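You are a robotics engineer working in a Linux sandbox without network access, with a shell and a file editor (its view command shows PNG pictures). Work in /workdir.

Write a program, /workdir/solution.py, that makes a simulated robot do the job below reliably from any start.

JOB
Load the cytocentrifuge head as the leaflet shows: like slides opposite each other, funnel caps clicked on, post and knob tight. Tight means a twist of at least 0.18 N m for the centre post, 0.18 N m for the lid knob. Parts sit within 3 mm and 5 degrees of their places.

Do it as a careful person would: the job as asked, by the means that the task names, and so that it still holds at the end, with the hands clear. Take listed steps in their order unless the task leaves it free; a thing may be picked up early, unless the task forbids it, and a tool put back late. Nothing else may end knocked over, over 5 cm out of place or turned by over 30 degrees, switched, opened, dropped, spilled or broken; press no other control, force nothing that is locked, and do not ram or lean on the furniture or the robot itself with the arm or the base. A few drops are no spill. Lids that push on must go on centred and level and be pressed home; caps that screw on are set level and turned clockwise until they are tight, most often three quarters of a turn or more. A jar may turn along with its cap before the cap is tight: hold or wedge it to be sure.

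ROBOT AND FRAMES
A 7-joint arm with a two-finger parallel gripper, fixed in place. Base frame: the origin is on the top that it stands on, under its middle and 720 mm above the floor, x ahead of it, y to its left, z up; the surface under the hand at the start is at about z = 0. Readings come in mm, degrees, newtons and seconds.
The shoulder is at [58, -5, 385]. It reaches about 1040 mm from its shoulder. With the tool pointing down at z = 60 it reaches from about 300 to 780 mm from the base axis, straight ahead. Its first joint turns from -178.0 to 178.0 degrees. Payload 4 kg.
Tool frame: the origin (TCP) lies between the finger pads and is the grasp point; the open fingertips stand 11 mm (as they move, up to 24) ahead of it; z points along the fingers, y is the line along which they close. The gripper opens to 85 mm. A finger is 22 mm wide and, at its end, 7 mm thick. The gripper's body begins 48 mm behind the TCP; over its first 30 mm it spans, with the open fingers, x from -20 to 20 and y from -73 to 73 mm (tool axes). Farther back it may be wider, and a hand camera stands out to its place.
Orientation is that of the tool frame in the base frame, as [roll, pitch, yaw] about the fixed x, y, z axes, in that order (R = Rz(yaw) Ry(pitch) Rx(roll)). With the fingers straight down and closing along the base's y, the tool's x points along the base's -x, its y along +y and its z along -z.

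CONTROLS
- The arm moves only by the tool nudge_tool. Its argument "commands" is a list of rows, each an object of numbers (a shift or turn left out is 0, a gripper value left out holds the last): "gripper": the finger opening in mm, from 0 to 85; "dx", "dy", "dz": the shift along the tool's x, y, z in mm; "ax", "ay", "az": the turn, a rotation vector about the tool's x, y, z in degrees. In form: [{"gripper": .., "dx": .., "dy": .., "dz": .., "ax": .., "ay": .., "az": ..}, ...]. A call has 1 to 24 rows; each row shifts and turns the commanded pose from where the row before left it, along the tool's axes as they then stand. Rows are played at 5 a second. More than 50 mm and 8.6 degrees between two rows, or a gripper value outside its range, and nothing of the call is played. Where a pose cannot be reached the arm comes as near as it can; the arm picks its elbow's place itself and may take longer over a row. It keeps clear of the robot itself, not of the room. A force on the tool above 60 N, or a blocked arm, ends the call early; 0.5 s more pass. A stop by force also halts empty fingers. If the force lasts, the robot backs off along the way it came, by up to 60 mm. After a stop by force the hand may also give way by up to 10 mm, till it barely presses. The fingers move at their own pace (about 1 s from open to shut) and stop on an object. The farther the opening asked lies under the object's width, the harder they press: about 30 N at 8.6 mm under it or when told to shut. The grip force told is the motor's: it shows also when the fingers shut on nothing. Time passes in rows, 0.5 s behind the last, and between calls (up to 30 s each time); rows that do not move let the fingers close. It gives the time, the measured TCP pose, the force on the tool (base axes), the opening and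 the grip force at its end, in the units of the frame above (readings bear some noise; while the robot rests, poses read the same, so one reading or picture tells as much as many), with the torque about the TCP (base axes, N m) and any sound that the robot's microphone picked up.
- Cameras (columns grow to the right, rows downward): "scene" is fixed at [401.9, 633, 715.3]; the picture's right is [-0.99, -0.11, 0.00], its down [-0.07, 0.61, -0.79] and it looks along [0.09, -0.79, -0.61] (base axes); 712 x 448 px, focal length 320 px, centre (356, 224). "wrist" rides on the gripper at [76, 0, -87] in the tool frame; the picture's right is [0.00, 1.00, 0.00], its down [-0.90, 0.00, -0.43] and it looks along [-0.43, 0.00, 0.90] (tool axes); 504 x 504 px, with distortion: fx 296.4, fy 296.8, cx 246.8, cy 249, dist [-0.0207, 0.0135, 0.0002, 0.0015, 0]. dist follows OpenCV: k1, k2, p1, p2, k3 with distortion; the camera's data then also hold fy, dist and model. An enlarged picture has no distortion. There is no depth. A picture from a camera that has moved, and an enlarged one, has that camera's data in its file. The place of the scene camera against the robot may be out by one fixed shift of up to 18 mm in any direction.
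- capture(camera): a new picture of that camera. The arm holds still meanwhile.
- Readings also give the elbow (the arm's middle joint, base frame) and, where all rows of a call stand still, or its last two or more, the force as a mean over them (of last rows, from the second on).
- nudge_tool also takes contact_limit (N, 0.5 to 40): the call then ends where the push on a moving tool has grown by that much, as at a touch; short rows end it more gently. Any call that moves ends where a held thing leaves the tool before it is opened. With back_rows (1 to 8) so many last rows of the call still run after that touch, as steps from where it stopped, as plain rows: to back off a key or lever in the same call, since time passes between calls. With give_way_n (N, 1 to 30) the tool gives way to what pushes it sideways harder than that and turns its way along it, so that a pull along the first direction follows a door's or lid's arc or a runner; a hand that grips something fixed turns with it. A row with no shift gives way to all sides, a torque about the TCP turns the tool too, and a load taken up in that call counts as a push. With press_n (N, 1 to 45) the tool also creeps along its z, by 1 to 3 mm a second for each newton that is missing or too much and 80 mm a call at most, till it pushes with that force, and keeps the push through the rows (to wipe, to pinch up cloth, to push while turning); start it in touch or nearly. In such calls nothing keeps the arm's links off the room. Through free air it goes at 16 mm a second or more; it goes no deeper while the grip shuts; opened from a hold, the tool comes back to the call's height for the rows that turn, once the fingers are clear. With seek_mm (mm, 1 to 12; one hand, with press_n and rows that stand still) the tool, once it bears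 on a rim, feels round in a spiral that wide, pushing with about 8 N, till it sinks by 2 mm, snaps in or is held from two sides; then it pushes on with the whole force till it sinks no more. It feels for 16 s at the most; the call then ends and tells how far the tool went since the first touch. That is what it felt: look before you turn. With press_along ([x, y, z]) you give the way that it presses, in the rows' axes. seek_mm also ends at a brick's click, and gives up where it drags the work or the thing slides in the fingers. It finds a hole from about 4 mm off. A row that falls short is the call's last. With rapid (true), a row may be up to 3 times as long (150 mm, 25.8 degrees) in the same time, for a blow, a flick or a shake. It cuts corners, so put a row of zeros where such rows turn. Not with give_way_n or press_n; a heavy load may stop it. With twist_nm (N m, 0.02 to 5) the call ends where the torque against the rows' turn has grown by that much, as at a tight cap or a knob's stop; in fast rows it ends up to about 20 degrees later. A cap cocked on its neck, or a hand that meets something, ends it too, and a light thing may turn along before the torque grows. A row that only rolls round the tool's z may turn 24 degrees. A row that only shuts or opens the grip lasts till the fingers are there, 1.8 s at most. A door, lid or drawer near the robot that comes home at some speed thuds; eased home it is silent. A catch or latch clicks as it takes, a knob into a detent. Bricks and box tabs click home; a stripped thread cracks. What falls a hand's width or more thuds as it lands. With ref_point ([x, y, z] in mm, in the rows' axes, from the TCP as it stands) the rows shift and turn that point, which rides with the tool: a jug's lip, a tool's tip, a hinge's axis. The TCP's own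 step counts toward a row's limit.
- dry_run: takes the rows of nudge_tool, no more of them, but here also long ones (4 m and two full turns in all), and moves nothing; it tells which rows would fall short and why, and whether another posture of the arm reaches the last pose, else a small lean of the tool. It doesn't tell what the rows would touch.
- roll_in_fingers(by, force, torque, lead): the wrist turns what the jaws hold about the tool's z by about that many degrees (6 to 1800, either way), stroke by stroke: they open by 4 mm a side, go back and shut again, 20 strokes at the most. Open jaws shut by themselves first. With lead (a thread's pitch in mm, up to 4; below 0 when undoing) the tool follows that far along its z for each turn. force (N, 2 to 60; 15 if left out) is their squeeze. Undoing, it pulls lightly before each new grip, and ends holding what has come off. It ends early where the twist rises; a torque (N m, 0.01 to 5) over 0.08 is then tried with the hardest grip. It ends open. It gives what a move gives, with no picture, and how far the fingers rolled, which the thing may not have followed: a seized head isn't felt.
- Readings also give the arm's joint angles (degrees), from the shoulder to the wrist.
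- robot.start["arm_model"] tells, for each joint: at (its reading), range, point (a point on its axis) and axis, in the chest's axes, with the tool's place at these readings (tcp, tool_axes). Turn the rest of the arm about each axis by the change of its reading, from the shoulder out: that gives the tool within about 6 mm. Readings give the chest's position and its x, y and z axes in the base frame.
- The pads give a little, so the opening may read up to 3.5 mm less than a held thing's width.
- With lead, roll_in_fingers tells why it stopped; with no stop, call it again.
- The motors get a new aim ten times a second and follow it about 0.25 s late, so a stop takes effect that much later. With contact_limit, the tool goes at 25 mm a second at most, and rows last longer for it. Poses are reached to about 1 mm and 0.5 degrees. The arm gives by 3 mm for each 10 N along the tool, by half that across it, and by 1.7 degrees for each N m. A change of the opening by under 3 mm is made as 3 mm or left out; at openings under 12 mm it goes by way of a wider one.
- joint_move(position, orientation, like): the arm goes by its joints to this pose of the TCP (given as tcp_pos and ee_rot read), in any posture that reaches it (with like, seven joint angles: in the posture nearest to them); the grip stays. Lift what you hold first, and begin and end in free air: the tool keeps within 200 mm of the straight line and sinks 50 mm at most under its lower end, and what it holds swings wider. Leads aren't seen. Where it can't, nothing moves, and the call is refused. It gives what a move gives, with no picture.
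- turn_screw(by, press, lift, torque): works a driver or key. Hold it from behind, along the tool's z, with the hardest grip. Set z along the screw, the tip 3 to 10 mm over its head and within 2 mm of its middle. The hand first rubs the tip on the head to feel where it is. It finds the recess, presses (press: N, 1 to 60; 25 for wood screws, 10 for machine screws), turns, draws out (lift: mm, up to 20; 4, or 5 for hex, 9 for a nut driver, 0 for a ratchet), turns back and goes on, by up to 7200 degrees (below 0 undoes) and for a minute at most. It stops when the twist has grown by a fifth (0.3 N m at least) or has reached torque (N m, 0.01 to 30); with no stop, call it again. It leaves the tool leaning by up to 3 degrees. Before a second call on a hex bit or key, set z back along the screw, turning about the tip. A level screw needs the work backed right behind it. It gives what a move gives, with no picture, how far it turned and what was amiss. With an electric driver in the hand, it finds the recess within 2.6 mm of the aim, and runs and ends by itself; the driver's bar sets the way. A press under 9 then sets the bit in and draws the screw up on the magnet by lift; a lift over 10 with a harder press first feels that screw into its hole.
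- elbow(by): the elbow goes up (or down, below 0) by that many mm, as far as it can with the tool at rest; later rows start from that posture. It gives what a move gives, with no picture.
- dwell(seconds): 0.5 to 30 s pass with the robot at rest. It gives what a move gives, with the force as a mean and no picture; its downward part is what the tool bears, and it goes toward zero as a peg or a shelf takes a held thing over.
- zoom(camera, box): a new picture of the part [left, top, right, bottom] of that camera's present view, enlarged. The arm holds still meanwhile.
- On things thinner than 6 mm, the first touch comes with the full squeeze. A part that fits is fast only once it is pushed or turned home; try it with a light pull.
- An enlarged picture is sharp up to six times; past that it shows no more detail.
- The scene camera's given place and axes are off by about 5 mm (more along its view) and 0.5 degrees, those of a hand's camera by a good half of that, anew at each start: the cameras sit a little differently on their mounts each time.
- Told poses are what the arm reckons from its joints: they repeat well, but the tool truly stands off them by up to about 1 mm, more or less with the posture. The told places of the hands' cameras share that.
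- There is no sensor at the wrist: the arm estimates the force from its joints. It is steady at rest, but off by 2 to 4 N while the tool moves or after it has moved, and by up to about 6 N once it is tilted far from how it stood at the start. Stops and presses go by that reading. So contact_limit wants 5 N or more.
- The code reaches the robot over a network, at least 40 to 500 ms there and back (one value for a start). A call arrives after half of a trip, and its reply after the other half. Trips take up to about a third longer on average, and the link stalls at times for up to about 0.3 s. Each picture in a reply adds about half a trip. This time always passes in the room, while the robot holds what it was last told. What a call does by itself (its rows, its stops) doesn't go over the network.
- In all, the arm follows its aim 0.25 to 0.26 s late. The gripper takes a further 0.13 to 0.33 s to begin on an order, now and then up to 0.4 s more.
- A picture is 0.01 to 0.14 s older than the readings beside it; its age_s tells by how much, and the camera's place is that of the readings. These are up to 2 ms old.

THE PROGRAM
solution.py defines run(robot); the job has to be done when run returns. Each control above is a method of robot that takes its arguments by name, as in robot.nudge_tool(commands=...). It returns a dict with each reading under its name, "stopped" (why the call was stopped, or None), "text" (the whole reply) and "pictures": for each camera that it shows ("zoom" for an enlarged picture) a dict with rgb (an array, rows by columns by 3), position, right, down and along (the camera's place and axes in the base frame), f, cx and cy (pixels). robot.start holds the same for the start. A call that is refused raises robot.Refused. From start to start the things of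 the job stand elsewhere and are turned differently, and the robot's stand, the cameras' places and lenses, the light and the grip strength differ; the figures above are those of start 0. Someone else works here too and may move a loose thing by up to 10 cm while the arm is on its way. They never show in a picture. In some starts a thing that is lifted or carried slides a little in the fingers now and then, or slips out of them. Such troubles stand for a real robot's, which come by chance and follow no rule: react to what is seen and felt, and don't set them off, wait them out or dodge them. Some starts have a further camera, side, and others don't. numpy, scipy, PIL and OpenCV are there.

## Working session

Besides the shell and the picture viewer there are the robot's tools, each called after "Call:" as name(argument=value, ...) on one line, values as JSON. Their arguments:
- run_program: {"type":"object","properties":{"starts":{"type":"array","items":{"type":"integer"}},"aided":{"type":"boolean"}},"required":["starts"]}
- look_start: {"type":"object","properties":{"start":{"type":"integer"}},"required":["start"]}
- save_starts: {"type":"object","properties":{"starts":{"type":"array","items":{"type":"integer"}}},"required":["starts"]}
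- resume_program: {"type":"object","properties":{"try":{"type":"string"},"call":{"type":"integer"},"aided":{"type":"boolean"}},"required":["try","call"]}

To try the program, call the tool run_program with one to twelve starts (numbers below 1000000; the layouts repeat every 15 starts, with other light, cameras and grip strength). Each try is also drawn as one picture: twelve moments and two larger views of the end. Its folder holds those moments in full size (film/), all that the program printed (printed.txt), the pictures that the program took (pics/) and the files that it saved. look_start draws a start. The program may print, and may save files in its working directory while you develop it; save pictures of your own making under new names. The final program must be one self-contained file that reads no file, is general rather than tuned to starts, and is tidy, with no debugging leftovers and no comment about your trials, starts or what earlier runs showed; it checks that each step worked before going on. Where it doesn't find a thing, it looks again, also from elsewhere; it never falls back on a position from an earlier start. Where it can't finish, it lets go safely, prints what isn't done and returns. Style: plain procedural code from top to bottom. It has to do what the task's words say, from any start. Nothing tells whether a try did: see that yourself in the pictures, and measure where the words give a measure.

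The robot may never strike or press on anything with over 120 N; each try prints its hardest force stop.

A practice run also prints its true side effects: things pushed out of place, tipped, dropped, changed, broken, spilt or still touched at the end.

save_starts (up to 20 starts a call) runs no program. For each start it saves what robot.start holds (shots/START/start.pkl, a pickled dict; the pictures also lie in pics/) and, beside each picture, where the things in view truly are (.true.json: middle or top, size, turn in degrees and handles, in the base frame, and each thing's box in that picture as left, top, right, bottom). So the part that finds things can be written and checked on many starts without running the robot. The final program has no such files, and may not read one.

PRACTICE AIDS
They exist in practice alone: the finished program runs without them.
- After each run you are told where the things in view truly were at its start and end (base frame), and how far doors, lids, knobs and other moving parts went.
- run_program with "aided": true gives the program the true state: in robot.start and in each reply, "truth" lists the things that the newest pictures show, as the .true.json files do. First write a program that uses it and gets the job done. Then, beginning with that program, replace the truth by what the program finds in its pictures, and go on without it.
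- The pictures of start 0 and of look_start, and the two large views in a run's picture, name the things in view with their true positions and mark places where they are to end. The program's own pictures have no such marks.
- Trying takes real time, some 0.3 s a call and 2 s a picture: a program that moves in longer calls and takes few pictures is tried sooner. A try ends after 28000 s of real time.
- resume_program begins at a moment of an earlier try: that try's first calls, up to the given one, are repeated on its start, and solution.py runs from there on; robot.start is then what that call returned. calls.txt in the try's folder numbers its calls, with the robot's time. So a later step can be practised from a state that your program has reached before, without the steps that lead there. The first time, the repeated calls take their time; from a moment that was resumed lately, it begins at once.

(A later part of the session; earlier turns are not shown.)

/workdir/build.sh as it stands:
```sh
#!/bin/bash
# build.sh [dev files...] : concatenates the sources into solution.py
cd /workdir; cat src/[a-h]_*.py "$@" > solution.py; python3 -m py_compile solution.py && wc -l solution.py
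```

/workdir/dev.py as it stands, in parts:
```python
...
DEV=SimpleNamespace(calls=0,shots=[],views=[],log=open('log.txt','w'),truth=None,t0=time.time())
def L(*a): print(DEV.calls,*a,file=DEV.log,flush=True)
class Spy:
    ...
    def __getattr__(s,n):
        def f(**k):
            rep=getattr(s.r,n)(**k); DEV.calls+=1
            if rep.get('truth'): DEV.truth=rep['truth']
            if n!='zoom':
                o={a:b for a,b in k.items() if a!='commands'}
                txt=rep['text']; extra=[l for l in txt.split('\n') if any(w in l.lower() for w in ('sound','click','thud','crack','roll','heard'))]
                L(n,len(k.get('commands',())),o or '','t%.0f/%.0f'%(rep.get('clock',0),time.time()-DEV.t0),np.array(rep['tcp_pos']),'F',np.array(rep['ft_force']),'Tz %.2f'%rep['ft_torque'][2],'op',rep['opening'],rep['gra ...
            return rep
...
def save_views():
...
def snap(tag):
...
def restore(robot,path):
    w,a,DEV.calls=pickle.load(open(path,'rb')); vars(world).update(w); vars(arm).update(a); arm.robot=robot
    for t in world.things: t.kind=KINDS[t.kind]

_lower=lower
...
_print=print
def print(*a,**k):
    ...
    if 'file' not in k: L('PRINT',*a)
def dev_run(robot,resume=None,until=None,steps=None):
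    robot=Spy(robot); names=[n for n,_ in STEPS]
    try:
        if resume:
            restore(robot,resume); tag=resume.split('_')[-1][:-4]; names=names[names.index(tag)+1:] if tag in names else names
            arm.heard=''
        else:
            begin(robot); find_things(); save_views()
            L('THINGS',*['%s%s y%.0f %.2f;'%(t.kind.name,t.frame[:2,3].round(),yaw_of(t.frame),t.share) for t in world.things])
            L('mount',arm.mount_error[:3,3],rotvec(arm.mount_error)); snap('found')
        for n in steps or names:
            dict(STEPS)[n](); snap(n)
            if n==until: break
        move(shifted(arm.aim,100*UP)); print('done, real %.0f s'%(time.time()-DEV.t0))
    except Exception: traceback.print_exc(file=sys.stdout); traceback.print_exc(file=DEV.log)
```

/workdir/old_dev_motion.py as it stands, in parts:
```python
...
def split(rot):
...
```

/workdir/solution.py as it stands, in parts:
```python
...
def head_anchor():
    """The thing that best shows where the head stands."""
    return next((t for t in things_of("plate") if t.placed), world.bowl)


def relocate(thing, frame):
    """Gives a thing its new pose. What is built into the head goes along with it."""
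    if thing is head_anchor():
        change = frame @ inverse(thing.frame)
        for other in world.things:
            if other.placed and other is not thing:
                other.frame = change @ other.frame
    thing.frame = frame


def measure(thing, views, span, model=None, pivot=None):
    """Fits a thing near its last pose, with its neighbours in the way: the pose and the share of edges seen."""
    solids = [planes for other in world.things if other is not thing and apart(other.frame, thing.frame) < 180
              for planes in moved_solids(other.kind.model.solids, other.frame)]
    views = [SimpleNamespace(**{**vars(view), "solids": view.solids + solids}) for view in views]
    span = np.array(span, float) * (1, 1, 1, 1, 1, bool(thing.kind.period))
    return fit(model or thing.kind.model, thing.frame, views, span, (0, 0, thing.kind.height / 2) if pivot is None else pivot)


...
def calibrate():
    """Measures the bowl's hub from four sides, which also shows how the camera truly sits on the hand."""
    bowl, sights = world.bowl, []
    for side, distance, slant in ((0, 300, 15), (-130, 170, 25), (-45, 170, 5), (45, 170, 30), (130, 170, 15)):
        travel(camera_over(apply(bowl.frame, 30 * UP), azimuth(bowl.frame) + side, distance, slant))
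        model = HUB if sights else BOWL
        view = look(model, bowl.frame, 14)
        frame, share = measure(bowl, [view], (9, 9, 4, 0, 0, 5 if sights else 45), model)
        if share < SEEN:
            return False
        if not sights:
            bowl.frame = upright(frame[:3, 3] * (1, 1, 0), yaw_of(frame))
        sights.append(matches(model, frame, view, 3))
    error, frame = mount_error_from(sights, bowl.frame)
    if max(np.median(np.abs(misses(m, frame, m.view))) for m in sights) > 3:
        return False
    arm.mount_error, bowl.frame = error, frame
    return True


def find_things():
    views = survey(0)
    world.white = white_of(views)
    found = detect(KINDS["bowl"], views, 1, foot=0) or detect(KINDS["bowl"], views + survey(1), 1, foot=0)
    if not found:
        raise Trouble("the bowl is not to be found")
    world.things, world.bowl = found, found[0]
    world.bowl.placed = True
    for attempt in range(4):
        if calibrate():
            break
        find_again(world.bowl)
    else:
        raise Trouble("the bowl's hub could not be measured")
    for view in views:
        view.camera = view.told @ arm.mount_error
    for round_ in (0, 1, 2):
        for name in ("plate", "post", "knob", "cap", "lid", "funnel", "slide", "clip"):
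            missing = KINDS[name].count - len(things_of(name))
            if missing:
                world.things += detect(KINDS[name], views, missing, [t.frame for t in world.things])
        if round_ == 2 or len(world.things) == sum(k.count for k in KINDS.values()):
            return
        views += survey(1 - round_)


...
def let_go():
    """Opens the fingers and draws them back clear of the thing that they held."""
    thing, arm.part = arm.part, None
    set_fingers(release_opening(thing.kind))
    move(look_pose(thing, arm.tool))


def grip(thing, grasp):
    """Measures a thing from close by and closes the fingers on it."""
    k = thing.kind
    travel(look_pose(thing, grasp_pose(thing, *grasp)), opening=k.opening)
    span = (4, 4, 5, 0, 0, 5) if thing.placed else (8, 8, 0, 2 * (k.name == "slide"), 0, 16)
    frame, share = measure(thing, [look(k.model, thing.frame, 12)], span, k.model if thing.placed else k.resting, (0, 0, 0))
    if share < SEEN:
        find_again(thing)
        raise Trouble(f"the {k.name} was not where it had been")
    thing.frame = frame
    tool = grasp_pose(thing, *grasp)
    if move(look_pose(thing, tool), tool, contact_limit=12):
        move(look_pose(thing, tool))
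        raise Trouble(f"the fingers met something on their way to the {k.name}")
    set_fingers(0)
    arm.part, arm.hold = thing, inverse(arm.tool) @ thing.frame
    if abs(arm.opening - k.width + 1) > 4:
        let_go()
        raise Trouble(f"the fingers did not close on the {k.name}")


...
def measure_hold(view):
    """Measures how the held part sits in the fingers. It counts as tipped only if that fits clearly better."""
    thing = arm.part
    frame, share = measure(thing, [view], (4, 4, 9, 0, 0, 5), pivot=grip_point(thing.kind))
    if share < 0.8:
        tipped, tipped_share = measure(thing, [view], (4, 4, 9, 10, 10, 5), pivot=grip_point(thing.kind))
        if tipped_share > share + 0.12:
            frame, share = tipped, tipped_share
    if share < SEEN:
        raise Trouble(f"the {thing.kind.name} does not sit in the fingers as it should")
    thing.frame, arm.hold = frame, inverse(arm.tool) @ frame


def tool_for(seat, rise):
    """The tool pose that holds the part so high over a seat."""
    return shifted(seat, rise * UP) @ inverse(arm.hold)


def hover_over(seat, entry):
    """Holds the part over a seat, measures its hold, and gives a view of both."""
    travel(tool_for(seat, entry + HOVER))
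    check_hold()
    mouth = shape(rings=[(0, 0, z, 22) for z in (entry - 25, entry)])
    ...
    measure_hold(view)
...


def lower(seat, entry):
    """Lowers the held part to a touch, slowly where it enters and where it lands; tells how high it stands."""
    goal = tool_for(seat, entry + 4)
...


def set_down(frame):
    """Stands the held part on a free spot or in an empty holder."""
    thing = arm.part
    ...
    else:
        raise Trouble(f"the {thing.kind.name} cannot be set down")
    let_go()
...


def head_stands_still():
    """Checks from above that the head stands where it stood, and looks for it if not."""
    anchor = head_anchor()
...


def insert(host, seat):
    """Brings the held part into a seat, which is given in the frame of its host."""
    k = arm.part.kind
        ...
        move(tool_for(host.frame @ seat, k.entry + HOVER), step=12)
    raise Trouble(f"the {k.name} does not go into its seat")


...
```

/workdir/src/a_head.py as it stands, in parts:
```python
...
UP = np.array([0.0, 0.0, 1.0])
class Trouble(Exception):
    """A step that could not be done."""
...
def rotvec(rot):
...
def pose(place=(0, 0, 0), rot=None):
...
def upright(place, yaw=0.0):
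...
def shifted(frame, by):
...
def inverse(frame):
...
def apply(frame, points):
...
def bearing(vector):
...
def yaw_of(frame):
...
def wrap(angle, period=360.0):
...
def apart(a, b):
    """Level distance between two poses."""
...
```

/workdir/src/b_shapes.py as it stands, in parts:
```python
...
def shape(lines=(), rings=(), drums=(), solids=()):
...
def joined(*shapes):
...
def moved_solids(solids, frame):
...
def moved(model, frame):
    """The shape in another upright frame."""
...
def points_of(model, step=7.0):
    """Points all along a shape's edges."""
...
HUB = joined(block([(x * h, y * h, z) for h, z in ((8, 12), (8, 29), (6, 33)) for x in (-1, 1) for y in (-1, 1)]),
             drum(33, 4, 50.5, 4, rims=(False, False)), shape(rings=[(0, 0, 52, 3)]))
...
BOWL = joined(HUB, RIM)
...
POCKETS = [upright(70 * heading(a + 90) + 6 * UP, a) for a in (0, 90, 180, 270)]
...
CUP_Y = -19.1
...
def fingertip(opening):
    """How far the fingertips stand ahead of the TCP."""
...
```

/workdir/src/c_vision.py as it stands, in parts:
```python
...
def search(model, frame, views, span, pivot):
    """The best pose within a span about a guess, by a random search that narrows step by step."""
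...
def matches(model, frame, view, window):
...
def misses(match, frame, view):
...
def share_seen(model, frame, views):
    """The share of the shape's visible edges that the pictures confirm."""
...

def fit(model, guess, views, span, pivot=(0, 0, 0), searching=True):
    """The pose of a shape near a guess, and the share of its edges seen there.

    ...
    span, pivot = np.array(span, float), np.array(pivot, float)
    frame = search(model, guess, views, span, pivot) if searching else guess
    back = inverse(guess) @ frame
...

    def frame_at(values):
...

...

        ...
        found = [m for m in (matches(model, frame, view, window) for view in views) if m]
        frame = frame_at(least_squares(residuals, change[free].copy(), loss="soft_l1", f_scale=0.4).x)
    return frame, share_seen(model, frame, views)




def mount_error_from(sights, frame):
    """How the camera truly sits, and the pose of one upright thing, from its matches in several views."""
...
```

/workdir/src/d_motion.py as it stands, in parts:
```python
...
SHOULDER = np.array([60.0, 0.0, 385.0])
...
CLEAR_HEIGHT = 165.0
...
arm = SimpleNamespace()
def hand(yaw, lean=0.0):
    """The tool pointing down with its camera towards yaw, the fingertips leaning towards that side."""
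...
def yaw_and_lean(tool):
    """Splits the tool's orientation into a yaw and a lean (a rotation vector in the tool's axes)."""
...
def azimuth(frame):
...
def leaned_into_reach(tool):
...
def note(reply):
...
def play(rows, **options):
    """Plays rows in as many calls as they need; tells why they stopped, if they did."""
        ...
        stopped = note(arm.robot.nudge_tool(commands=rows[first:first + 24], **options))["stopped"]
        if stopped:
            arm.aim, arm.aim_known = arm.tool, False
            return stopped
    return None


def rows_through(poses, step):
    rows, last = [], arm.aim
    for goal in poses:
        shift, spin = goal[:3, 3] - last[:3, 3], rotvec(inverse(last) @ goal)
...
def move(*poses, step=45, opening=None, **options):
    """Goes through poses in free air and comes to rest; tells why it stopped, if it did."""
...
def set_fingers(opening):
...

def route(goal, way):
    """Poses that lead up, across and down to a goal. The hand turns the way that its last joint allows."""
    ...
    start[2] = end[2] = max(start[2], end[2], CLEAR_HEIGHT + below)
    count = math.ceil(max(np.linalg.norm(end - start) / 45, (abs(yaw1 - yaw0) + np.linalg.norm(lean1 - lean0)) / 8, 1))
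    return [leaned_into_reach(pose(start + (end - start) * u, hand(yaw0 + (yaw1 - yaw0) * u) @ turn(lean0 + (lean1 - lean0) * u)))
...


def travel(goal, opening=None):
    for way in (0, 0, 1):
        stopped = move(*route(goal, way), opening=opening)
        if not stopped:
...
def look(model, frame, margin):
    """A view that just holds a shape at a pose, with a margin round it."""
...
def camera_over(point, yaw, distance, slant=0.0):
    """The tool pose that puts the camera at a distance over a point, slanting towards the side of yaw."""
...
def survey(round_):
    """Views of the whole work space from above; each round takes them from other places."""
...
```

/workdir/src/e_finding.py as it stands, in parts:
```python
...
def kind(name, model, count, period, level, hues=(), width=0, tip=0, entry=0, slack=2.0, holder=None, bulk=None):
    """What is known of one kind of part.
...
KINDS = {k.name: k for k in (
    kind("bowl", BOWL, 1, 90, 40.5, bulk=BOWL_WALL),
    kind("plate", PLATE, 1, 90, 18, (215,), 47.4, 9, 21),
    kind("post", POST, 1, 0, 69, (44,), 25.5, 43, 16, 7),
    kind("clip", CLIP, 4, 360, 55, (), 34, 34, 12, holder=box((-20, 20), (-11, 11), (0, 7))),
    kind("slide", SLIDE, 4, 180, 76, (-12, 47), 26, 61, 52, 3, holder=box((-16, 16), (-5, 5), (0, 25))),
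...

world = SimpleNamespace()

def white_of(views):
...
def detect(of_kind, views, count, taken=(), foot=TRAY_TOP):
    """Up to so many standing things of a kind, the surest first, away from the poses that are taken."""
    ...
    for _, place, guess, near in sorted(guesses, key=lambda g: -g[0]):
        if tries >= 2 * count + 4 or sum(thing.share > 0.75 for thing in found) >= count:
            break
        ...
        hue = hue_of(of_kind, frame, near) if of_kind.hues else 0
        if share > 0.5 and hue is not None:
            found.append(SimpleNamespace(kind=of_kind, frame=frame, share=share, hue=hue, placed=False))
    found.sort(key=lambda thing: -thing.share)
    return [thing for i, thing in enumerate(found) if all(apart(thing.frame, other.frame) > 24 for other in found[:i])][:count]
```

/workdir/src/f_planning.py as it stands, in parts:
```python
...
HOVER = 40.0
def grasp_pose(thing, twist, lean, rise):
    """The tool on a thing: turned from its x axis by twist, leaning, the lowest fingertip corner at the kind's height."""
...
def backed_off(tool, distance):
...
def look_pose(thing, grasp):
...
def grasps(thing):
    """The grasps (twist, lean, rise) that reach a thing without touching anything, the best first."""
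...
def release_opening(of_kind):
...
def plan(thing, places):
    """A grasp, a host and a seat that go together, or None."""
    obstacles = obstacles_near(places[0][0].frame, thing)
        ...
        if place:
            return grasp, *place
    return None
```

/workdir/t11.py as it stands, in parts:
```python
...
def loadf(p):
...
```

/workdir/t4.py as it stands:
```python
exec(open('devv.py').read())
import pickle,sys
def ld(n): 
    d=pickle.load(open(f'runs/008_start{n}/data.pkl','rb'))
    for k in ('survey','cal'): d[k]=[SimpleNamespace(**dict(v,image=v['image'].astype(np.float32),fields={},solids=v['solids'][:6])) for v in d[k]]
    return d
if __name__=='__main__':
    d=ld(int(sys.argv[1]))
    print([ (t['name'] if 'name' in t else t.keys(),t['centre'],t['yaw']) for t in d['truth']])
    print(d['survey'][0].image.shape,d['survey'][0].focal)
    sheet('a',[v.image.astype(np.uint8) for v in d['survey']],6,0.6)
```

```bash
cd /workdir; grep -h THINGS runs/015*/log.txt; grep -h "measure_hold" runs/015_start0/log.txt | cut -c1-130 | head -20; sed -n 80,90p runs/015_start6/calls.txt | cut -c1-300; cat t7.py; ls runs/008_start4; ls runs/015_start6 | grep -v '^f[0-9]'
```

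```text
38 THINGS bowl[550. -19.] y-44 1.00; plate[312.  76.] y45 0.78; post[171. 147.] y0 0.66; knob[238. 213.] y0 1.00; cap[ 677. -125.] y0 1.00; cap[ 565. -254.] y0 1.00; cap[ 602. -211.] y0 1.00; cap[ 640. -168.] y0 1.00; lid[ 729. -302.] y0 0.94; funnel[730. -78.] y137 1.00; funnel[ 836. -170.] y139 1.00; funnel[ 889. -217.] y141 0.98; funnel[ 783. -124.] y136 0.95; slide[347. 223.] y136 0.93; slide[297. 273.] y135 0.89; slide[396. 174.] y132 0.89; slide[444. 124.] y129 0.77; clip[340. 314.] y135 0.96; clip[439. 217.] y135 0.89; clip[489. 166.] y134 0.86; clip[390. 266.] y135 0.77;
38 THINGS bowl[500. -57.] y45 0.88; plate[282.  56.] y43 0.80; post[143. 131.] y0 0.79; knob[212. 196.] y0 0.94; cap[ 676. -181.] y0 1.00; cap[ 631. -217.] y0 1.00; cap[ 542. -288.] y0 1.00; cap[ 586. -252.] y0 1.00; lid[ 694. -364.] y0 0.92; funnel[ 737. -145.] y127 1.00; funnel[ 780. -200.] y126 1.00; funnel[ 824. -255.] y129 1.00; funnel[ 868. -310.] y129 0.98; slide[273. 253.] y134 1.00; slide[369. 151.] y132 1.00; slide[321. 202.] y133 0.96; slide[417.  99.] y132 0.83; clip[318. 295.] y133 0.96; clip[413. 193.] y133 0.84; clip[461. 142.] y132 0.83; clip[366. 244.] y132 0.78;
47   FIT 7 measure_hold plate 0.91 d [ 0.5 -0.1 -0.2] [ 0.  -0.   0.9] at [550.8 -18.9  72.8] y47.2 tilt0.2
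61   FIT 11 measure_hold post 0.83 d [-0.6 -0.5 -0.8] [0. 0. 0.] at [549.2 -19.3  91.5] y-28.7 tilt0.1
85   FIT 18 measure_hold clip 0.77 d [ 0.3  0.6 -0.3] [ 0.   0.  -0.2] at [498.4  30.2  69.9] y46.9 tilt0.1
85   FIT 19 measure_hold clip 0.82 d [ 0.1  0.6 -0.1] [0.2 0.4 0. ] at [498.2  30.   70.1] y47.1 tilt0.5
100   FIT 24 measure_hold clip 0.84 d [-0.4  0.5 -0.1] [-0.  -0.  -0.1] at [502.3 -68.9  70.1] y136.8 tilt0.2
116   FIT 29 measure_hold clip 0.86 d [ 0.1  0.6 -0.2] [ 0.   0.  -0.4] at [598.2  32.7  69.5] y-43.5 tilt0.0
131   FIT 34 measure_hold clip 0.83 d [-0.3 -0.1 -0.3] [ 0.  -0.  -0.3] at [601.2 -65.3  70.7] y-133.5 tilt0.1
145   FIT 39 measure_hold slide 0.89 d [-0.   0.3 -0.8] [-0.   0.  -0.2] at [604.4 -68.8 115.5] y-133.4 tilt0.1
159   FIT 44 measure_hold slide 0.86 d [-0.4  1.3 -1. ] [-0.  -0.  -0.7] at [495.   33.3 115. ] y45.9 tilt0.2
174   FIT 49 measure_hold slide 0.97 d [-0.9  0.8 -1.1] [-0.  -0.  -0.2] at [600.5  35.7 115.5] y-43.6 tilt0.3
191   FIT 54 measure_hold slide 0.84 d [-0.1  0.4 -1.1] [-0.   0.  -0.1] at [498.  -73.  114.6] y136.4 tilt0.2
207   FIT 59 measure_hold funnel 0.82 d [-0.4 -1.  -0.6] [-0.  -0.   0.3] at [596.2  30.4 109.3] y-42.6 tilt0.2
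223   FIT 64 measure_hold funnel 0.98 d [-0.6 -1.3 -0.5] [ 0.  -0.  -0.5] at [599.7 -64.2 109.8] y-133.8 tilt0.2
239   FIT 69 measure_hold funnel 0.96 d [-0.1 -0.9 -0.9] [-0.   0.   0.8] at [504.1 -68.8 108.8] y138.0 tilt0.2
253   FIT 73 measure_hold funnel 0.96 d [-0.4 -0.1 -0.3] [ 0.   0.  -0.7] at [731.8 -78.2  57.3] y137.9 tilt0.3
268   FIT 76 measure_hold funnel 0.94 d [-0.  -0.5 -0.1] [ 0.  -0.   1.1] at [500.1  28.3 110.3] y48.2 tilt0.2
289   FIT 82 measure_hold funnel 0.79 d [0.7 0.5 0.3] [ 0.  -0.  -6.1] at [500.5  29.6 110.8] y41.0 tilt0.1
289   FIT 83 measure_hold funnel 0.96 d [ 1.6  0.7 -0.2] [ 0.9 -1.2 -4.4] at [500.9  30.4 110.3] y42.7 tilt1.6
297   FIT 86 measure_hold funnel 0.90 d [0.1 0.1 0.7] [ 0. -0.  0.] at [499.6  30.  110.8] y46.7 tilt0.4
305   FIT 89 measure_hold funnel 0.77 d [0.1 0.2 0.3] [-0.  -0.  -0.2] at [500.1  28.8 110. ] y46.5 tilt0.1
80 282.5 s zoom
81 286.8 s nudge_tool
82 288.8 s nudge_tool
83 290.5 s nudge_tool
84 292.0 s nudge_tool
85 295.7 s nudge_tool
86 297.8 s nudge_tool
87 298.0 s zoom
88 301.7 s nudge_tool
89 302.0 s zoom
90 307.9 s nudge_tool
exec(open('t4.py').read().split("if __name__")[0])
for f in ('d_motion','e_finding'): exec(open(f'src/{f}.py').read())
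import time
def cal(d):
    b=d['truth'][0]; g=upright(np.array(b['centre'])*[1,1,0],b['yaw']); S=[]
    for v,m in zip(d['cal'],[BOWL]+[HUB]*4):
        f,s=fit(m,g,[v],(7,7,3,0,0,4))
        if s<0.6: return
        S.append(matches(m,f,v,3))
    e,f=mount_error_from(S,g); print('  mount',e[:3,3],rotvec(e),'bowl',f[:3,3]-g[:3,3],'rms',[round(float(np.std(misses(m,f,m.view))),1) for m in S])
    for v in d['survey']: v.camera=v.told@e
N={'bowl':'rotor bowl','plate':'carrier plate','clip':'slide clip','slide':'cell slide','funnel':'sample funnel','cap':'funnel cap','lid':'rotor lid'}
for n in map(int,sys.argv[1:]):
    d=ld(n); world.white=white_of(d['survey']); print('start',n); taken=[]
    for k in [KINDS[n] for n in 'bowl plate post knob cap lid funnel slide clip'.split()]:
        t=time.time(); r=detect(k,d['survey'],k.count,taken); out=[]
        for th in r:
            f=th.frame; taken.append(f)
            c=apply(f,(0,-14.3*(k.name=='funnel'),0)); T=[t for t in d['truth'] if t['name']==N.get(k.name)]
            T=[t for t in T if np.linalg.norm(np.array(t['centre'][:2])-c[:2])<25]
            out.append('%.2f '%th.share+('(%.0f %.0f y%.0f)'%(*(c[:2]-T[0]['centre'][:2]),wrap(yaw_of(f)-T[0]['yaw'],k.period or 1)) if T else '@%.0f,%.0f y%.0f'%(*c[:2],yaw_of(f))))
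        print('  ',k.name,'%.1fs'%(time.time()-t),' | '.join(out))
        if k.name=='bowl': cal(d)
calls.txt
data.pkl
film
film.png
pics
printed.txt
solution.py
calls.txt
film
film.png
log.txt
pics
printed.txt
solution.py
state_found.pkl
state_plate.pkl
state_post.pkl
survey.pkl
```

```bash
cd /workdir; python - <<'E'
s=open('src/c_vision.py').read()
s=s.replace("""        frame = frame_at(least_squares(residuals, change[free].copy(), loss="soft_l1", f_scale=0.4).x)
    return frame, share_seen(model, frame, views)



""","""        start = change[free].copy()
        bounds = (start - 0.35 * span[free], start + 0.35 * span[free])
        frame = frame_at(least_squares(residuals, start, bounds=bounds, loss="soft_l1", f_scale=0.4).x)
    return frame, share_seen(model, frame, views)

""")
s=s.replace("def fit(model, guess, views, span, pivot=(0, 0, 0), searching=True):","def fit(model, guess, views, span, pivot=(0, 0, 0)):")
s=s.replace("frame = search(model, guess, views, span, pivot) if searching else guess","frame = search(model, guess, views, span, pivot)")
open('src/c_vision.py','w').write(s)
E
./build.sh; cat > t12.py <<'E'
from t11 import *
import glob,time
t=time.time()
for p in sorted(glob.glob('runs/015_start0/f*.pkl'))[5:81]:
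    d=loadf(p); k=KINDS[d['name']]; m=k.resting if d['who']=='grip' and d['span'][2]==0 else k.model
    f,sh=fit(m,d['guess'],d['views'],d['span'],d['pivot']); e=inverse(d['frame'])@f; s0=share_seen(m,d['frame'],d['views'])
    if abs(sh-s0)>0.04 or np.abs(e[:3,3]).max()>0.5: print(p[-8:],d['who'],d['name'],'%.2f -> %.2f'%(s0,sh),e[:3,3],rotvec(e))
print(time.time()-t)
E
python t12.py
```

```text
1224 solution.py
f078.pkl stands_in funnel 0.21 -> 0.76 [-4.69 -5.55 -9.83] [ 0.    0.   19.63]
f079.pkl grip funnel 0.27 -> 0.80 [ -4.3   -6.76 -11.62] [ 0.    0.   21.01]
f080.pkl grip funnel 0.75 -> 0.63 [ 1.18 -0.76 -1.43] [ 0.    0.   -3.14]
27.821531772613525
```

```bash
cd /workdir; cp -r src src_v1; python - <<'E'
s=open('src/d_motion.py').read()
s=s.replace('''        if stopped:
            arm.aim, arm.aim_known = arm.tool, False
            return stopped
    return None
''','''        if stopped:
            arm.aim, arm.aim_known = arm.tool, False
        if arm.part is not None and arm.opening < arm.part.kind.width - 5.5:
            name, arm.part = arm.part.kind.name, None
            raise Trouble(f"the {name} has slipped out of the fingers")
        if stopped:
            return stopped
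    return None
''')
s=s.replace("stopped = move(*route(goal, way), opening=opening)","stopped = move(*route(goal, way), step=45 if arm.part is None else 30, opening=opening)")
s=s.replace("np.linalg.norm(end - start) / 45,","np.linalg.norm(end - start) / row_length(),")
s=s.replace("step=45 if arm.part is None else 30,","step=row_length(),")
s=s.replace('''def route(goal, way):''','''def row_length():
    return 45 if arm.part is None else 30


def route(goal, way):''')
open('src/d_motion.py','w').write(s)
s=open('src/e_finding.py').read()
s=s.replace("sum(thing.share > 0.75 for thing in found) >= count","sum(thing.share > 0.85 for thing in found) >= count")
s=s.replace('''        if share > 0.5 and hue is not None:
            found.append(SimpleNamespace(kind=of_kind, frame=frame, share=share, hue=hue, placed=False))''','''        if share > 0.5 and hue is not None:
            share -= 0.25 * sum(name == of_kind.name and apart(frame, at) < 7 for name, at in world.doubts)
            found.append(SimpleNamespace(kind=of_kind, frame=frame, home=frame, share=share, hue=hue, placed=False))''')
s=s.replace("world = SimpleNamespace()","# world.doubts lists the places where a close look did not show the thing expected.\nworld = SimpleNamespace()")
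open('src/e_finding.py','w').write(s)
E
cat > src/g_handling.py <<'E'


# ---------------------------------------------------------------- keeping track of the things

SEEN = 0.56


def things_of(name, placed):
    """The placed or the loose things of a kind, the nearest to the robot first."""
    return sorted((t for t in world.things if t.kind.name == name and t.placed == placed),
                  key=lambda t: apart(t.frame, pose(SHOULDER)))


def head_anchor():
    """The thing that best shows where the head stands."""
    return (things_of("plate", True) or [world.bowl])[0]


def relocate(thing, frame):
    """Gives a thing its new pose. What is built into the head goes along with it."""
    if thing is head_anchor():
        change = frame @ inverse(thing.frame)
        for other in world.things:
            if other.placed and other is not thing:
                other.frame = change @ other.frame
    thing.frame = frame


def measure(thing, views, span, model=None, pivot=None):
    """Fits a thing near its last pose, with its neighbours in the way: the pose and the share of edges seen."""
    solids = [planes for other in world.things if other is not thing and apart(other.frame, thing.frame) < 180
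              for planes in moved_solids(other.kind.model.solids, other.frame)]
    views = [SimpleNamespace(**{**vars(view), "solids": view.solids + solids}) for view in views]
    span = np.array(span, float) * (1, 1, 1, 1, 1, bool(thing.kind.period))
    return fit(model or thing.kind.model, thing.frame, views, span, (0, 0, thing.kind.height / 2) if pivot is None else pivot)


def views_around(frame):
    """Wide views of a place from three sides, one after the other."""
    for side in (0, 90, -90):
        travel(camera_over(frame[:3, 3] * (1, 1, 0), azimuth(frame) + side, 430, 8))
        yield [look(shape(rings=[(0, 0, 30, 170)]), upright(frame[:3, 3] * (1, 1, 0)), 0)]


def find_head():
    """Looks for the head when it is not where it was: first around that place, then everywhere."""
    anchor, views = head_anchor(), []
    for more in itertools.chain(views_around(anchor.frame), (survey(n) for n in (0, 1))):
        views += more
        found = detect(anchor.kind, views, 1, foot=anchor.frame[2, 3])
        if found and (found[0].share > 0.75 or len(views) > 2):
            turned = wrap(yaw_of(found[0].frame) - yaw_of(anchor.frame), anchor.kind.period)
            return relocate(anchor, upright(found[0].frame[:3, 3], yaw_of(anchor.frame) + turned))
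    raise Trouble("the bowl is not to be found")


def head_stands_still():
    """Checks from above that the head stands where it stood, and looks for it if not."""
    anchor = head_anchor()
    if measure(anchor, [look(anchor.kind.model, anchor.frame, 5)], (3, 3, 1, 0, 0, 3))[1] > SEEN:
        return True
    find_head()
    return False


def calibrate():
    """Measures the bowl's hub from four sides, which also shows how the camera truly sits on the hand."""
    bowl, sights = world.bowl, []
    for side, distance, slant in ((0, 300, 15), (-130, 170, 25), (-45, 170, 5), (45, 170, 30), (130, 170, 15)):
        travel(camera_over(apply(bowl.frame, 30 * UP), azimuth(bowl.frame) + side, distance, slant))
        model = HUB if sights else BOWL
        view = look(model, bowl.frame, 14)
        frame, share = measure(bowl, [view], (9, 9, 4, 0, 0, 5 if sights else 45), model)
        if share < SEEN:
            return False
        if not sights:
            bowl.frame = upright(frame[:3, 3] * (1, 1, 0), yaw_of(frame))
        sights.append(matches(model, frame, view, 3))
    error, frame = mount_error_from(sights, bowl.frame)
    if max(np.median(np.abs(misses(m, frame, m.view))) for m in sights) > 3:
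        return False
    arm.mount_error, bowl.frame = error, frame
    return True


def take_stock(views):
    """Finds all the loose things anew, with views from more places while any is missing."""
    world.things = [thing for thing in world.things if thing.placed]
    for round_ in (1, 0, None):
        for name in ("plate", "post", "knob", "cap", "lid", "funnel", "slide", "clip"):
            missing = KINDS[name].count - sum(thing.kind.name == name for thing in world.things)
            if missing:
                world.things += detect(KINDS[name], views, missing, [thing.frame for thing in world.things])
        if round_ is None or len(world.things) == sum(k.count for k in KINDS.values()):
            return
        views = views + survey(round_)


def find_things():
    views = survey(0)
    world.white, world.doubts = white_of(views), []
    world.things = detect(KINDS["bowl"], views, 1, foot=0) or detect(KINDS["bowl"], views + survey(1), 1, foot=0)
    if not world.things:
        raise Trouble("the bowl is not to be found")
    world.bowl = world.things[0]
    world.bowl.placed = True
    for _ in range(4):
        if calibrate():
            for view in views:
                view.camera = view.told @ arm.mount_error
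            return take_stock(views)
        find_head()
    raise Trouble("the bowl's hub could not be measured")


# ---------------------------------------------------------------- taking and placing a part

def grip_point(of_kind):
    return np.array([0, CUP_Y * (of_kind.name == "funnel"), of_kind.tip + 5])


def let_go():
    """Opens the fingers and draws them back clear of the thing that they held."""
    thing, arm.part = arm.part, None
    set_fingers(release_opening(thing.kind))
    move(look_pose(thing, arm.tool))


def grip(thing, grasp):
    """Measures a thing from close by and closes the fingers on it."""
    k = thing.kind
    travel(look_pose(thing, grasp_pose(thing, *grasp)), opening=k.opening)
    span = (4, 4, 5, 0, 0, 5) if thing.placed else (8, 8, 0, 2 * (k.name == "slide"), 0, 16)
    frame, share = measure(thing, [look(k.model, thing.frame, 12)], span, k.model if thing.placed else k.resting, (0, 0, 0))
    if share < SEEN:
        world.doubts.append((k.name, thing.frame))
        raise Trouble(f"the {k.name} is not where it was")
    thing.frame = frame
    tool = grasp_pose(thing, *grasp)
    if move(look_pose(thing, tool), tool, contact_limit=12):
        move(look_pose(thing, tool))
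        raise Trouble(f"the fingers met something on their way to the {k.name}")
    set_fingers(0)
    arm.part, arm.hold = thing, inverse(arm.tool) @ thing.frame
    if abs(arm.opening - k.width + 1) > 4:
        let_go()
        raise Trouble(f"the fingers did not close on the {k.name}")


def take(thing, grasp):
    grip(thing, grasp)
    seated = thing.placed or thing.kind.holder
    thing.home, thing.placed = thing.home if thing.placed else thing.frame, False
    move(shifted(arm.aim, 35 * UP) if seated else backed_off(arm.aim, 35), step=12)


def measure_hold(view):
    """Measures how the held part sits in the fingers. It counts as tipped only if that fits clearly better."""
    thing = arm.part
    frame, share = measure(thing, [view], (4, 4, 9, 0, 0, 5), pivot=grip_point(thing.kind))
    if share < 0.8:
        tipped, tipped_share = measure(thing, [view], (4, 4, 9, 10, 10, 5), pivot=grip_point(thing.kind))
        if tipped_share > share + 0.12:
            frame, share = tipped, tipped_share
    if share < SEEN:
        raise Trouble(f"the {thing.kind.name} does not sit in the fingers as it should")
    thing.frame, arm.hold = frame, inverse(arm.tool) @ frame


def tool_for(seat, rise):
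    """The tool pose that holds the part so high over a seat."""
    return shifted(seat, rise * UP) @ inverse(arm.hold)


def hover_over(seat, entry):
    """Holds the part over a seat, measures its hold, and gives a view of both."""
    travel(tool_for(seat, entry + HOVER))
    mouth = shape(rings=[(0, 0, z, 22) for z in (entry - 25, entry)])
    view = look(joined(moved(arm.part.kind.model, pose((entry + HOVER) * UP)), mouth), seat, 5)
    measure_hold(view)
    return view


def lower(seat, entry):
    """Lowers the held part to a touch, slowly where it enters and where it lands; tells how high it stands."""
    goal = tool_for(seat, entry + 4)
    for _ in range(3):
        if move(goal) or apart(arm.tool, goal) < 0.55:
            break
    rises = [entry + 4.0]
    while rises[-1] > -7:
        rises.append(rises[-1] - (5 if 7 < rises[-1] < entry - 6 else 1.4))
    move(*[shifted(arm.aim, (rise - rises[0]) * UP) for rise in rises[1:]], contact_limit=9)
    return arm.part.frame[2, 3] - seat[2, 3]


def set_down(frame):
    """Stands the held part on a free spot or in an empty holder."""
    thing = arm.part
    entry = points_of(thing.kind.holder)[:, 2].max() if thing.kind.holder else 0
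    for _ in range(3):
        hover_over(frame, entry)
        if lower(frame, entry) < 3:
            let_go()
            thing.frame = frame
            return
        move(tool_for(frame, entry + HOVER), step=12)
    raise Trouble(f"the {thing.kind.name} cannot be set down")


def put_back():
    """Frees the hand: what it holds goes back to where it stood, by sight or else by touch."""
    try:
        if arm.part is not None:
            set_down(arm.part.home)
    except Trouble as trouble:
        print(trouble)
        if arm.part is not None:
            travel(tool_for(arm.part.home, 70))
            move(tool_for(arm.part.home, -8), step=3, contact_limit=9)
            let_go()


def insert(host, seat):
    """Brings the held part into a seat, which is given in the frame of its host."""
    k = arm.part.kind
    for _ in range(5):
        above = tool_for(host.frame @ seat, CLEAR_HEIGHT - (host.frame @ seat)[2, 3])
        travel(leaned_into_reach(above @ pose((-125, 0, 0)) if host is world.bowl else above))
        if not head_stands_still():
            continue
        view = hover_over(host.frame @ seat, k.entry)
        if host is not world.bowl:
            frame, share = measure(host, [view], (2.5, 2.5, 0, 0, 0, 2))
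            if share < SEEN:
                continue
            relocate(host, frame)
        if -3.5 < lower(host.frame @ seat, k.entry) < k.slack:
            return
        move(tool_for(host.frame @ seat, k.entry + HOVER), step=12)
    raise Trouble(f"the {k.name} does not go into its seat")


def stands_in(thing, seat, slack):
    """Looks, from other sides too if need be, whether a thing that has been let go stands in its seat."""
    for side in (None, 90, -90):
        thing.frame = upright(thing.frame[:3, 3], yaw_of(thing.frame))
        if side:
            travel(camera_over(apply(thing.frame, thing.kind.height * UP), azimuth(thing.frame) + side, 200, 15))
        frame, share = measure(thing, [look(thing.kind.model, thing.frame, 8)], (5, 5, 3, 0, 0, 5))
        if share > SEEN:
            thing.frame = frame
            turned = abs(wrap(yaw_of(frame) - yaw_of(seat))) if thing.kind.period else 0
            if apart(frame, seat) < 2.8 and frame[2, 3] - seat[2, 3] < slack + 1 and turned < 5:
                thing.frame = seat
                return True
    return False
E
cat > src/h_job.py <<'E'


# ---------------------------------------------------------------- the steps of the job

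TIGHT_TORQUE = 0.33
THREAD_LEAD = 1.25
MOST_PUSH = 46.0


def all_round(host, place):
    return [(host, upright(place, yaw)) for yaw in range(0, 360, 15)]


def bring_nearer(thing):
    """Moves a part that cannot be fitted from where it stands to a place where another of its kind stood."""
    homes = [other.home for other in things_of(thing.kind.name, True)]
    for home in sorted(homes, key=lambda home: apart(home, pose(SHOULDER))):
        choice = plan(thing, [(SimpleNamespace(frame=home), np.eye(4))])
        if choice and apart(home, thing.frame) > 30:
            take(thing, choice[0])
            return set_down(home)
    raise Trouble(f"there is no way to take the {thing.kind.name}")


def next_part(name, hue, places):
    """The farthest loose part of a kind that can go straight to one of the places, and the plan for it."""
    loose = [thing for thing in things_of(name, False) if hue in (None, thing.hue)]
    if not loose:
        raise Trouble(f"a {name} is not to be found")
    for thing in loose[::-1]:
        if name == "slide" and thing.frame[:3, 1] @ places[0][0].home[:3, 1] < 0:
            thing.frame = thing.frame @ upright((0, 0, 0), 180)
        if name == "plate":
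            quarters = round((yaw_of(thing.frame) - yaw_of(world.bowl.frame)) / 90)
            thing.frame = thing.frame @ upright((0, 0, 0), -90 * quarters)
        choice = plan(thing, places)
        if choice:
            return thing, choice
    return loose[0], None


def install(name, places, hue=None):
    """Puts a part of a kind into one of some places (host, seat in its frame); tells which part and place."""
    misplaced = None
    for _ in range(6):
        try:
            thing, choice = (misplaced, plan(misplaced, places)) if misplaced else next_part(name, hue, places)
            if choice is None:
                bring_nearer(thing)
                continue
            grasp, place = choice
            take(thing, grasp)
            insert(*place)
            let_go()
            thing.placed = True
            if stands_in(thing, place[0].frame @ place[1], thing.kind.slack):
                return thing, place
            print(f"the {name} does not stand in its seat")
            misplaced = thing
        except Trouble as trouble:
            print(trouble)
            put_back()
            if misplaced:
                misplaced.placed, misplaced = False, None
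            take_stock(survey(0))
    raise Trouble(f"a {name} could not be put in")


def tighten(thing):
    """Screws down a post or knob that stands on its stud."""
    seat = inverse(head_anchor().frame) @ thing.frame
    for _ in range(4):
        try:
            grasp = next((g for g in grasps(thing) if g[1] == 0), None)
            if grasp is None:
                raise Trouble(f"the hand cannot stand upright over the {thing.kind.name}")
            grip(thing, grasp)
        except Trouble as trouble:
            print(trouble)
            find_head()
            continue
        for _ in range(4):
            stopped = note(arm.robot.roll_in_fingers(by=1800, force=30, torque=TIGHT_TORQUE, lead=THREAD_LEAD))["stopped"]
            if stopped:
                break
        arm.aim, arm.aim_known = arm.tool, False
        let_go()
        if stands_in(thing, head_anchor().frame @ seat, 1.5) and "torque asked" in str(stopped):
            return
    raise Trouble(f"the {thing.kind.name} did not get tight")


def click_on(cap):
    """Presses a cap with the shut fingertips until it snaps. The hand keeps the funnel from leaning away."""
    tool = pose(apply(cap.frame, (0, 0, cap.kind.height + 1.5 + fingertip(0))), hand(yaw_and_lean(arm.tool)[0]))
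    for _ in range(3):
        if "snap" in arm.heard:
            break
        move(shifted(tool, 45 * UP), shifted(tool, 6 * UP), opening=0)
        move(shifted(tool, -6 * UP), step=1.5, contact_limit=6)
        start = arm.tool
        for _ in range(14):
            if "snap" in arm.heard or arm.force[2] > MOST_PUSH:
                break
            goal = shifted(arm.aim, (start - arm.tool)[:3, 3] * (0.9, 0.9, 0) - 3 * UP)
            rows, arm.aim = rows_through([goal], 45) + [{"dz": 0.0}], goal
            if play(rows):
                break
        move(start, shifted(start, 45 * UP), step=15)
    if "snap" not in arm.heard or not stands_in(cap, cap.frame, 1.5):
        raise Trouble("a cap did not click on")


def fill(name, places):
    """Puts a part of a kind into each of the places."""
    while places:
        filled = install(name, places)[1]
        places = [place for place in places if place is not filled]


def fit_plate():
    install("plate", [(world.bowl, pose((0, 0, 12)))])


def fit_post():
    tighten(install("post", all_round(head_anchor(), (0, 0, 24.5)))[0])


def fit_clips():
    fill("clip", [(head_anchor(), seat) for seat in POCKETS])


def fit_slides():
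    plate = inverse(head_anchor().frame)
    clips = sorted(things_of("clip", True), key=lambda clip: bearing(apply(plate, clip.frame[:3, 3]) + (0, 9, 0)))
    for first, hue in enumerate(KINDS["slide"].hues):
        for clip in clips[first::2]:
            install("slide", [(clip, pose((0, 4, 6)))], hue)


def fit_funnels():
    fill("funnel", [(clip, pose((0, -1.5, 6))) for clip in things_of("clip", True)])


def fit_caps():
    for funnel in things_of("funnel", True):
        arm.heard = ""
        click_on(install("cap", all_round(funnel, (0, CUP_Y, 57.5)))[0])


def fit_lid():
    install("lid", all_round(things_of("post", True)[0], (0, 0, -4)))


def fit_knob():
    tighten(install("knob", all_round(things_of("post", True)[0], (0, 0, 91)))[0])


STEPS = (("plate", fit_plate), ("post", fit_post), ("clips", fit_clips), ("slides", fit_slides),
         ("funnels", fit_funnels), ("caps", fit_caps), ("lid", fit_lid), ("knob", fit_knob))
E
cat > src/i_run.py <<'E'


def run(robot):
    begin(robot)
    left = [name for name, _ in STEPS]
    try:
        find_things()
        for name, step in STEPS:
            step()
            left.remove(name)
    except (Trouble, robot.Refused) as trouble:
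        print(trouble)
    try:
        put_back()
        move(leaned_into_reach(shifted(arm.aim, max(0, 300 - arm.aim[2, 3]) * UP)))
    except (Trouble, robot.Refused) as trouble:
        print(trouble)
    print("not done: " + ", ".join(left) if left else "the head is loaded")
E
sed -i 's/return grasp, \*place/return grasp, place/; s/"""A grasp, a host and a seat that go together, or None."""/"""A grasp and one of the places that go together, or None."""/' src/f_planning.py
cat build.sh; sed -i 's/\[a-h\]/[a-i]/' build.sh
python - <<'E'
s=open('dev.py').read()
i=s.index('def dev_run')
s=s[:i]+'''_stock=take_stock
def take_stock(views):
    _stock(views); save_views()
    L('THINGS',*['%s%s y%.0f %.2f;'%(t.kind.name,t.frame[:2,3].round(),yaw_of(t.frame),t.share) for t in world.things if not t.placed])
_find=find_things
def find_things():
    _find(); L('mount',arm.mount_error[:3,3],rotvec(arm.mount_error)); snap('found')
def _wrap(n,f):
    def g(): f(); snap(n)
    return g
STEPS=tuple((n,_wrap(n,f)) for n,f in STEPS)
_run=run
def dev_run(robot,resume=None,until=None):
    global STEPS,begin,find_things
    robot=Spy(robot); names=[n for n,_ in STEPS]
    if until: STEPS=STEPS[:names.index(until)+1]
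    if resume:
        tag=resume.split('_')[-1][:-4]; tag=tag+'s' if tag+'s' in names else tag
        STEPS=STEPS[names.index(tag)+1:] if tag in names else STEPS
        def begin(robot): restore(robot,resume); arm.heard=''; world.doubts=[]
        def find_things(): pass
    try: _run(robot); _print('real %.0f s'%(time.time()-DEV.t0))
    except Exception: traceback.print_exc(file=sys.stdout); traceback.print_exc(file=DEV.log)
def run(robot): dev_run(robot)
'''
s=s.replace("""    for t in world.things: t.kind=KINDS[t.kind]
""","""    for t in world.things: t.kind=KINDS[t.kind]; t.home=getattr(t,'home',t.frame)
""")
s=s.replace("(rep['stopped'] or '')[:70]","(rep['stopped'] or '')[:110]")
open('dev.py','w').write(s)
E
./build.sh dev.py; python -c "import solution"; rm -f log.txt
```

```text
#!/bin/bash
# build.sh [dev files...] : concatenates the sources into solution.py
cd /workdir; cat src/[a-h]_*.py "$@" > solution.py; python3 -m py_compile solution.py && wc -l solution.py
1357 solution.py
```

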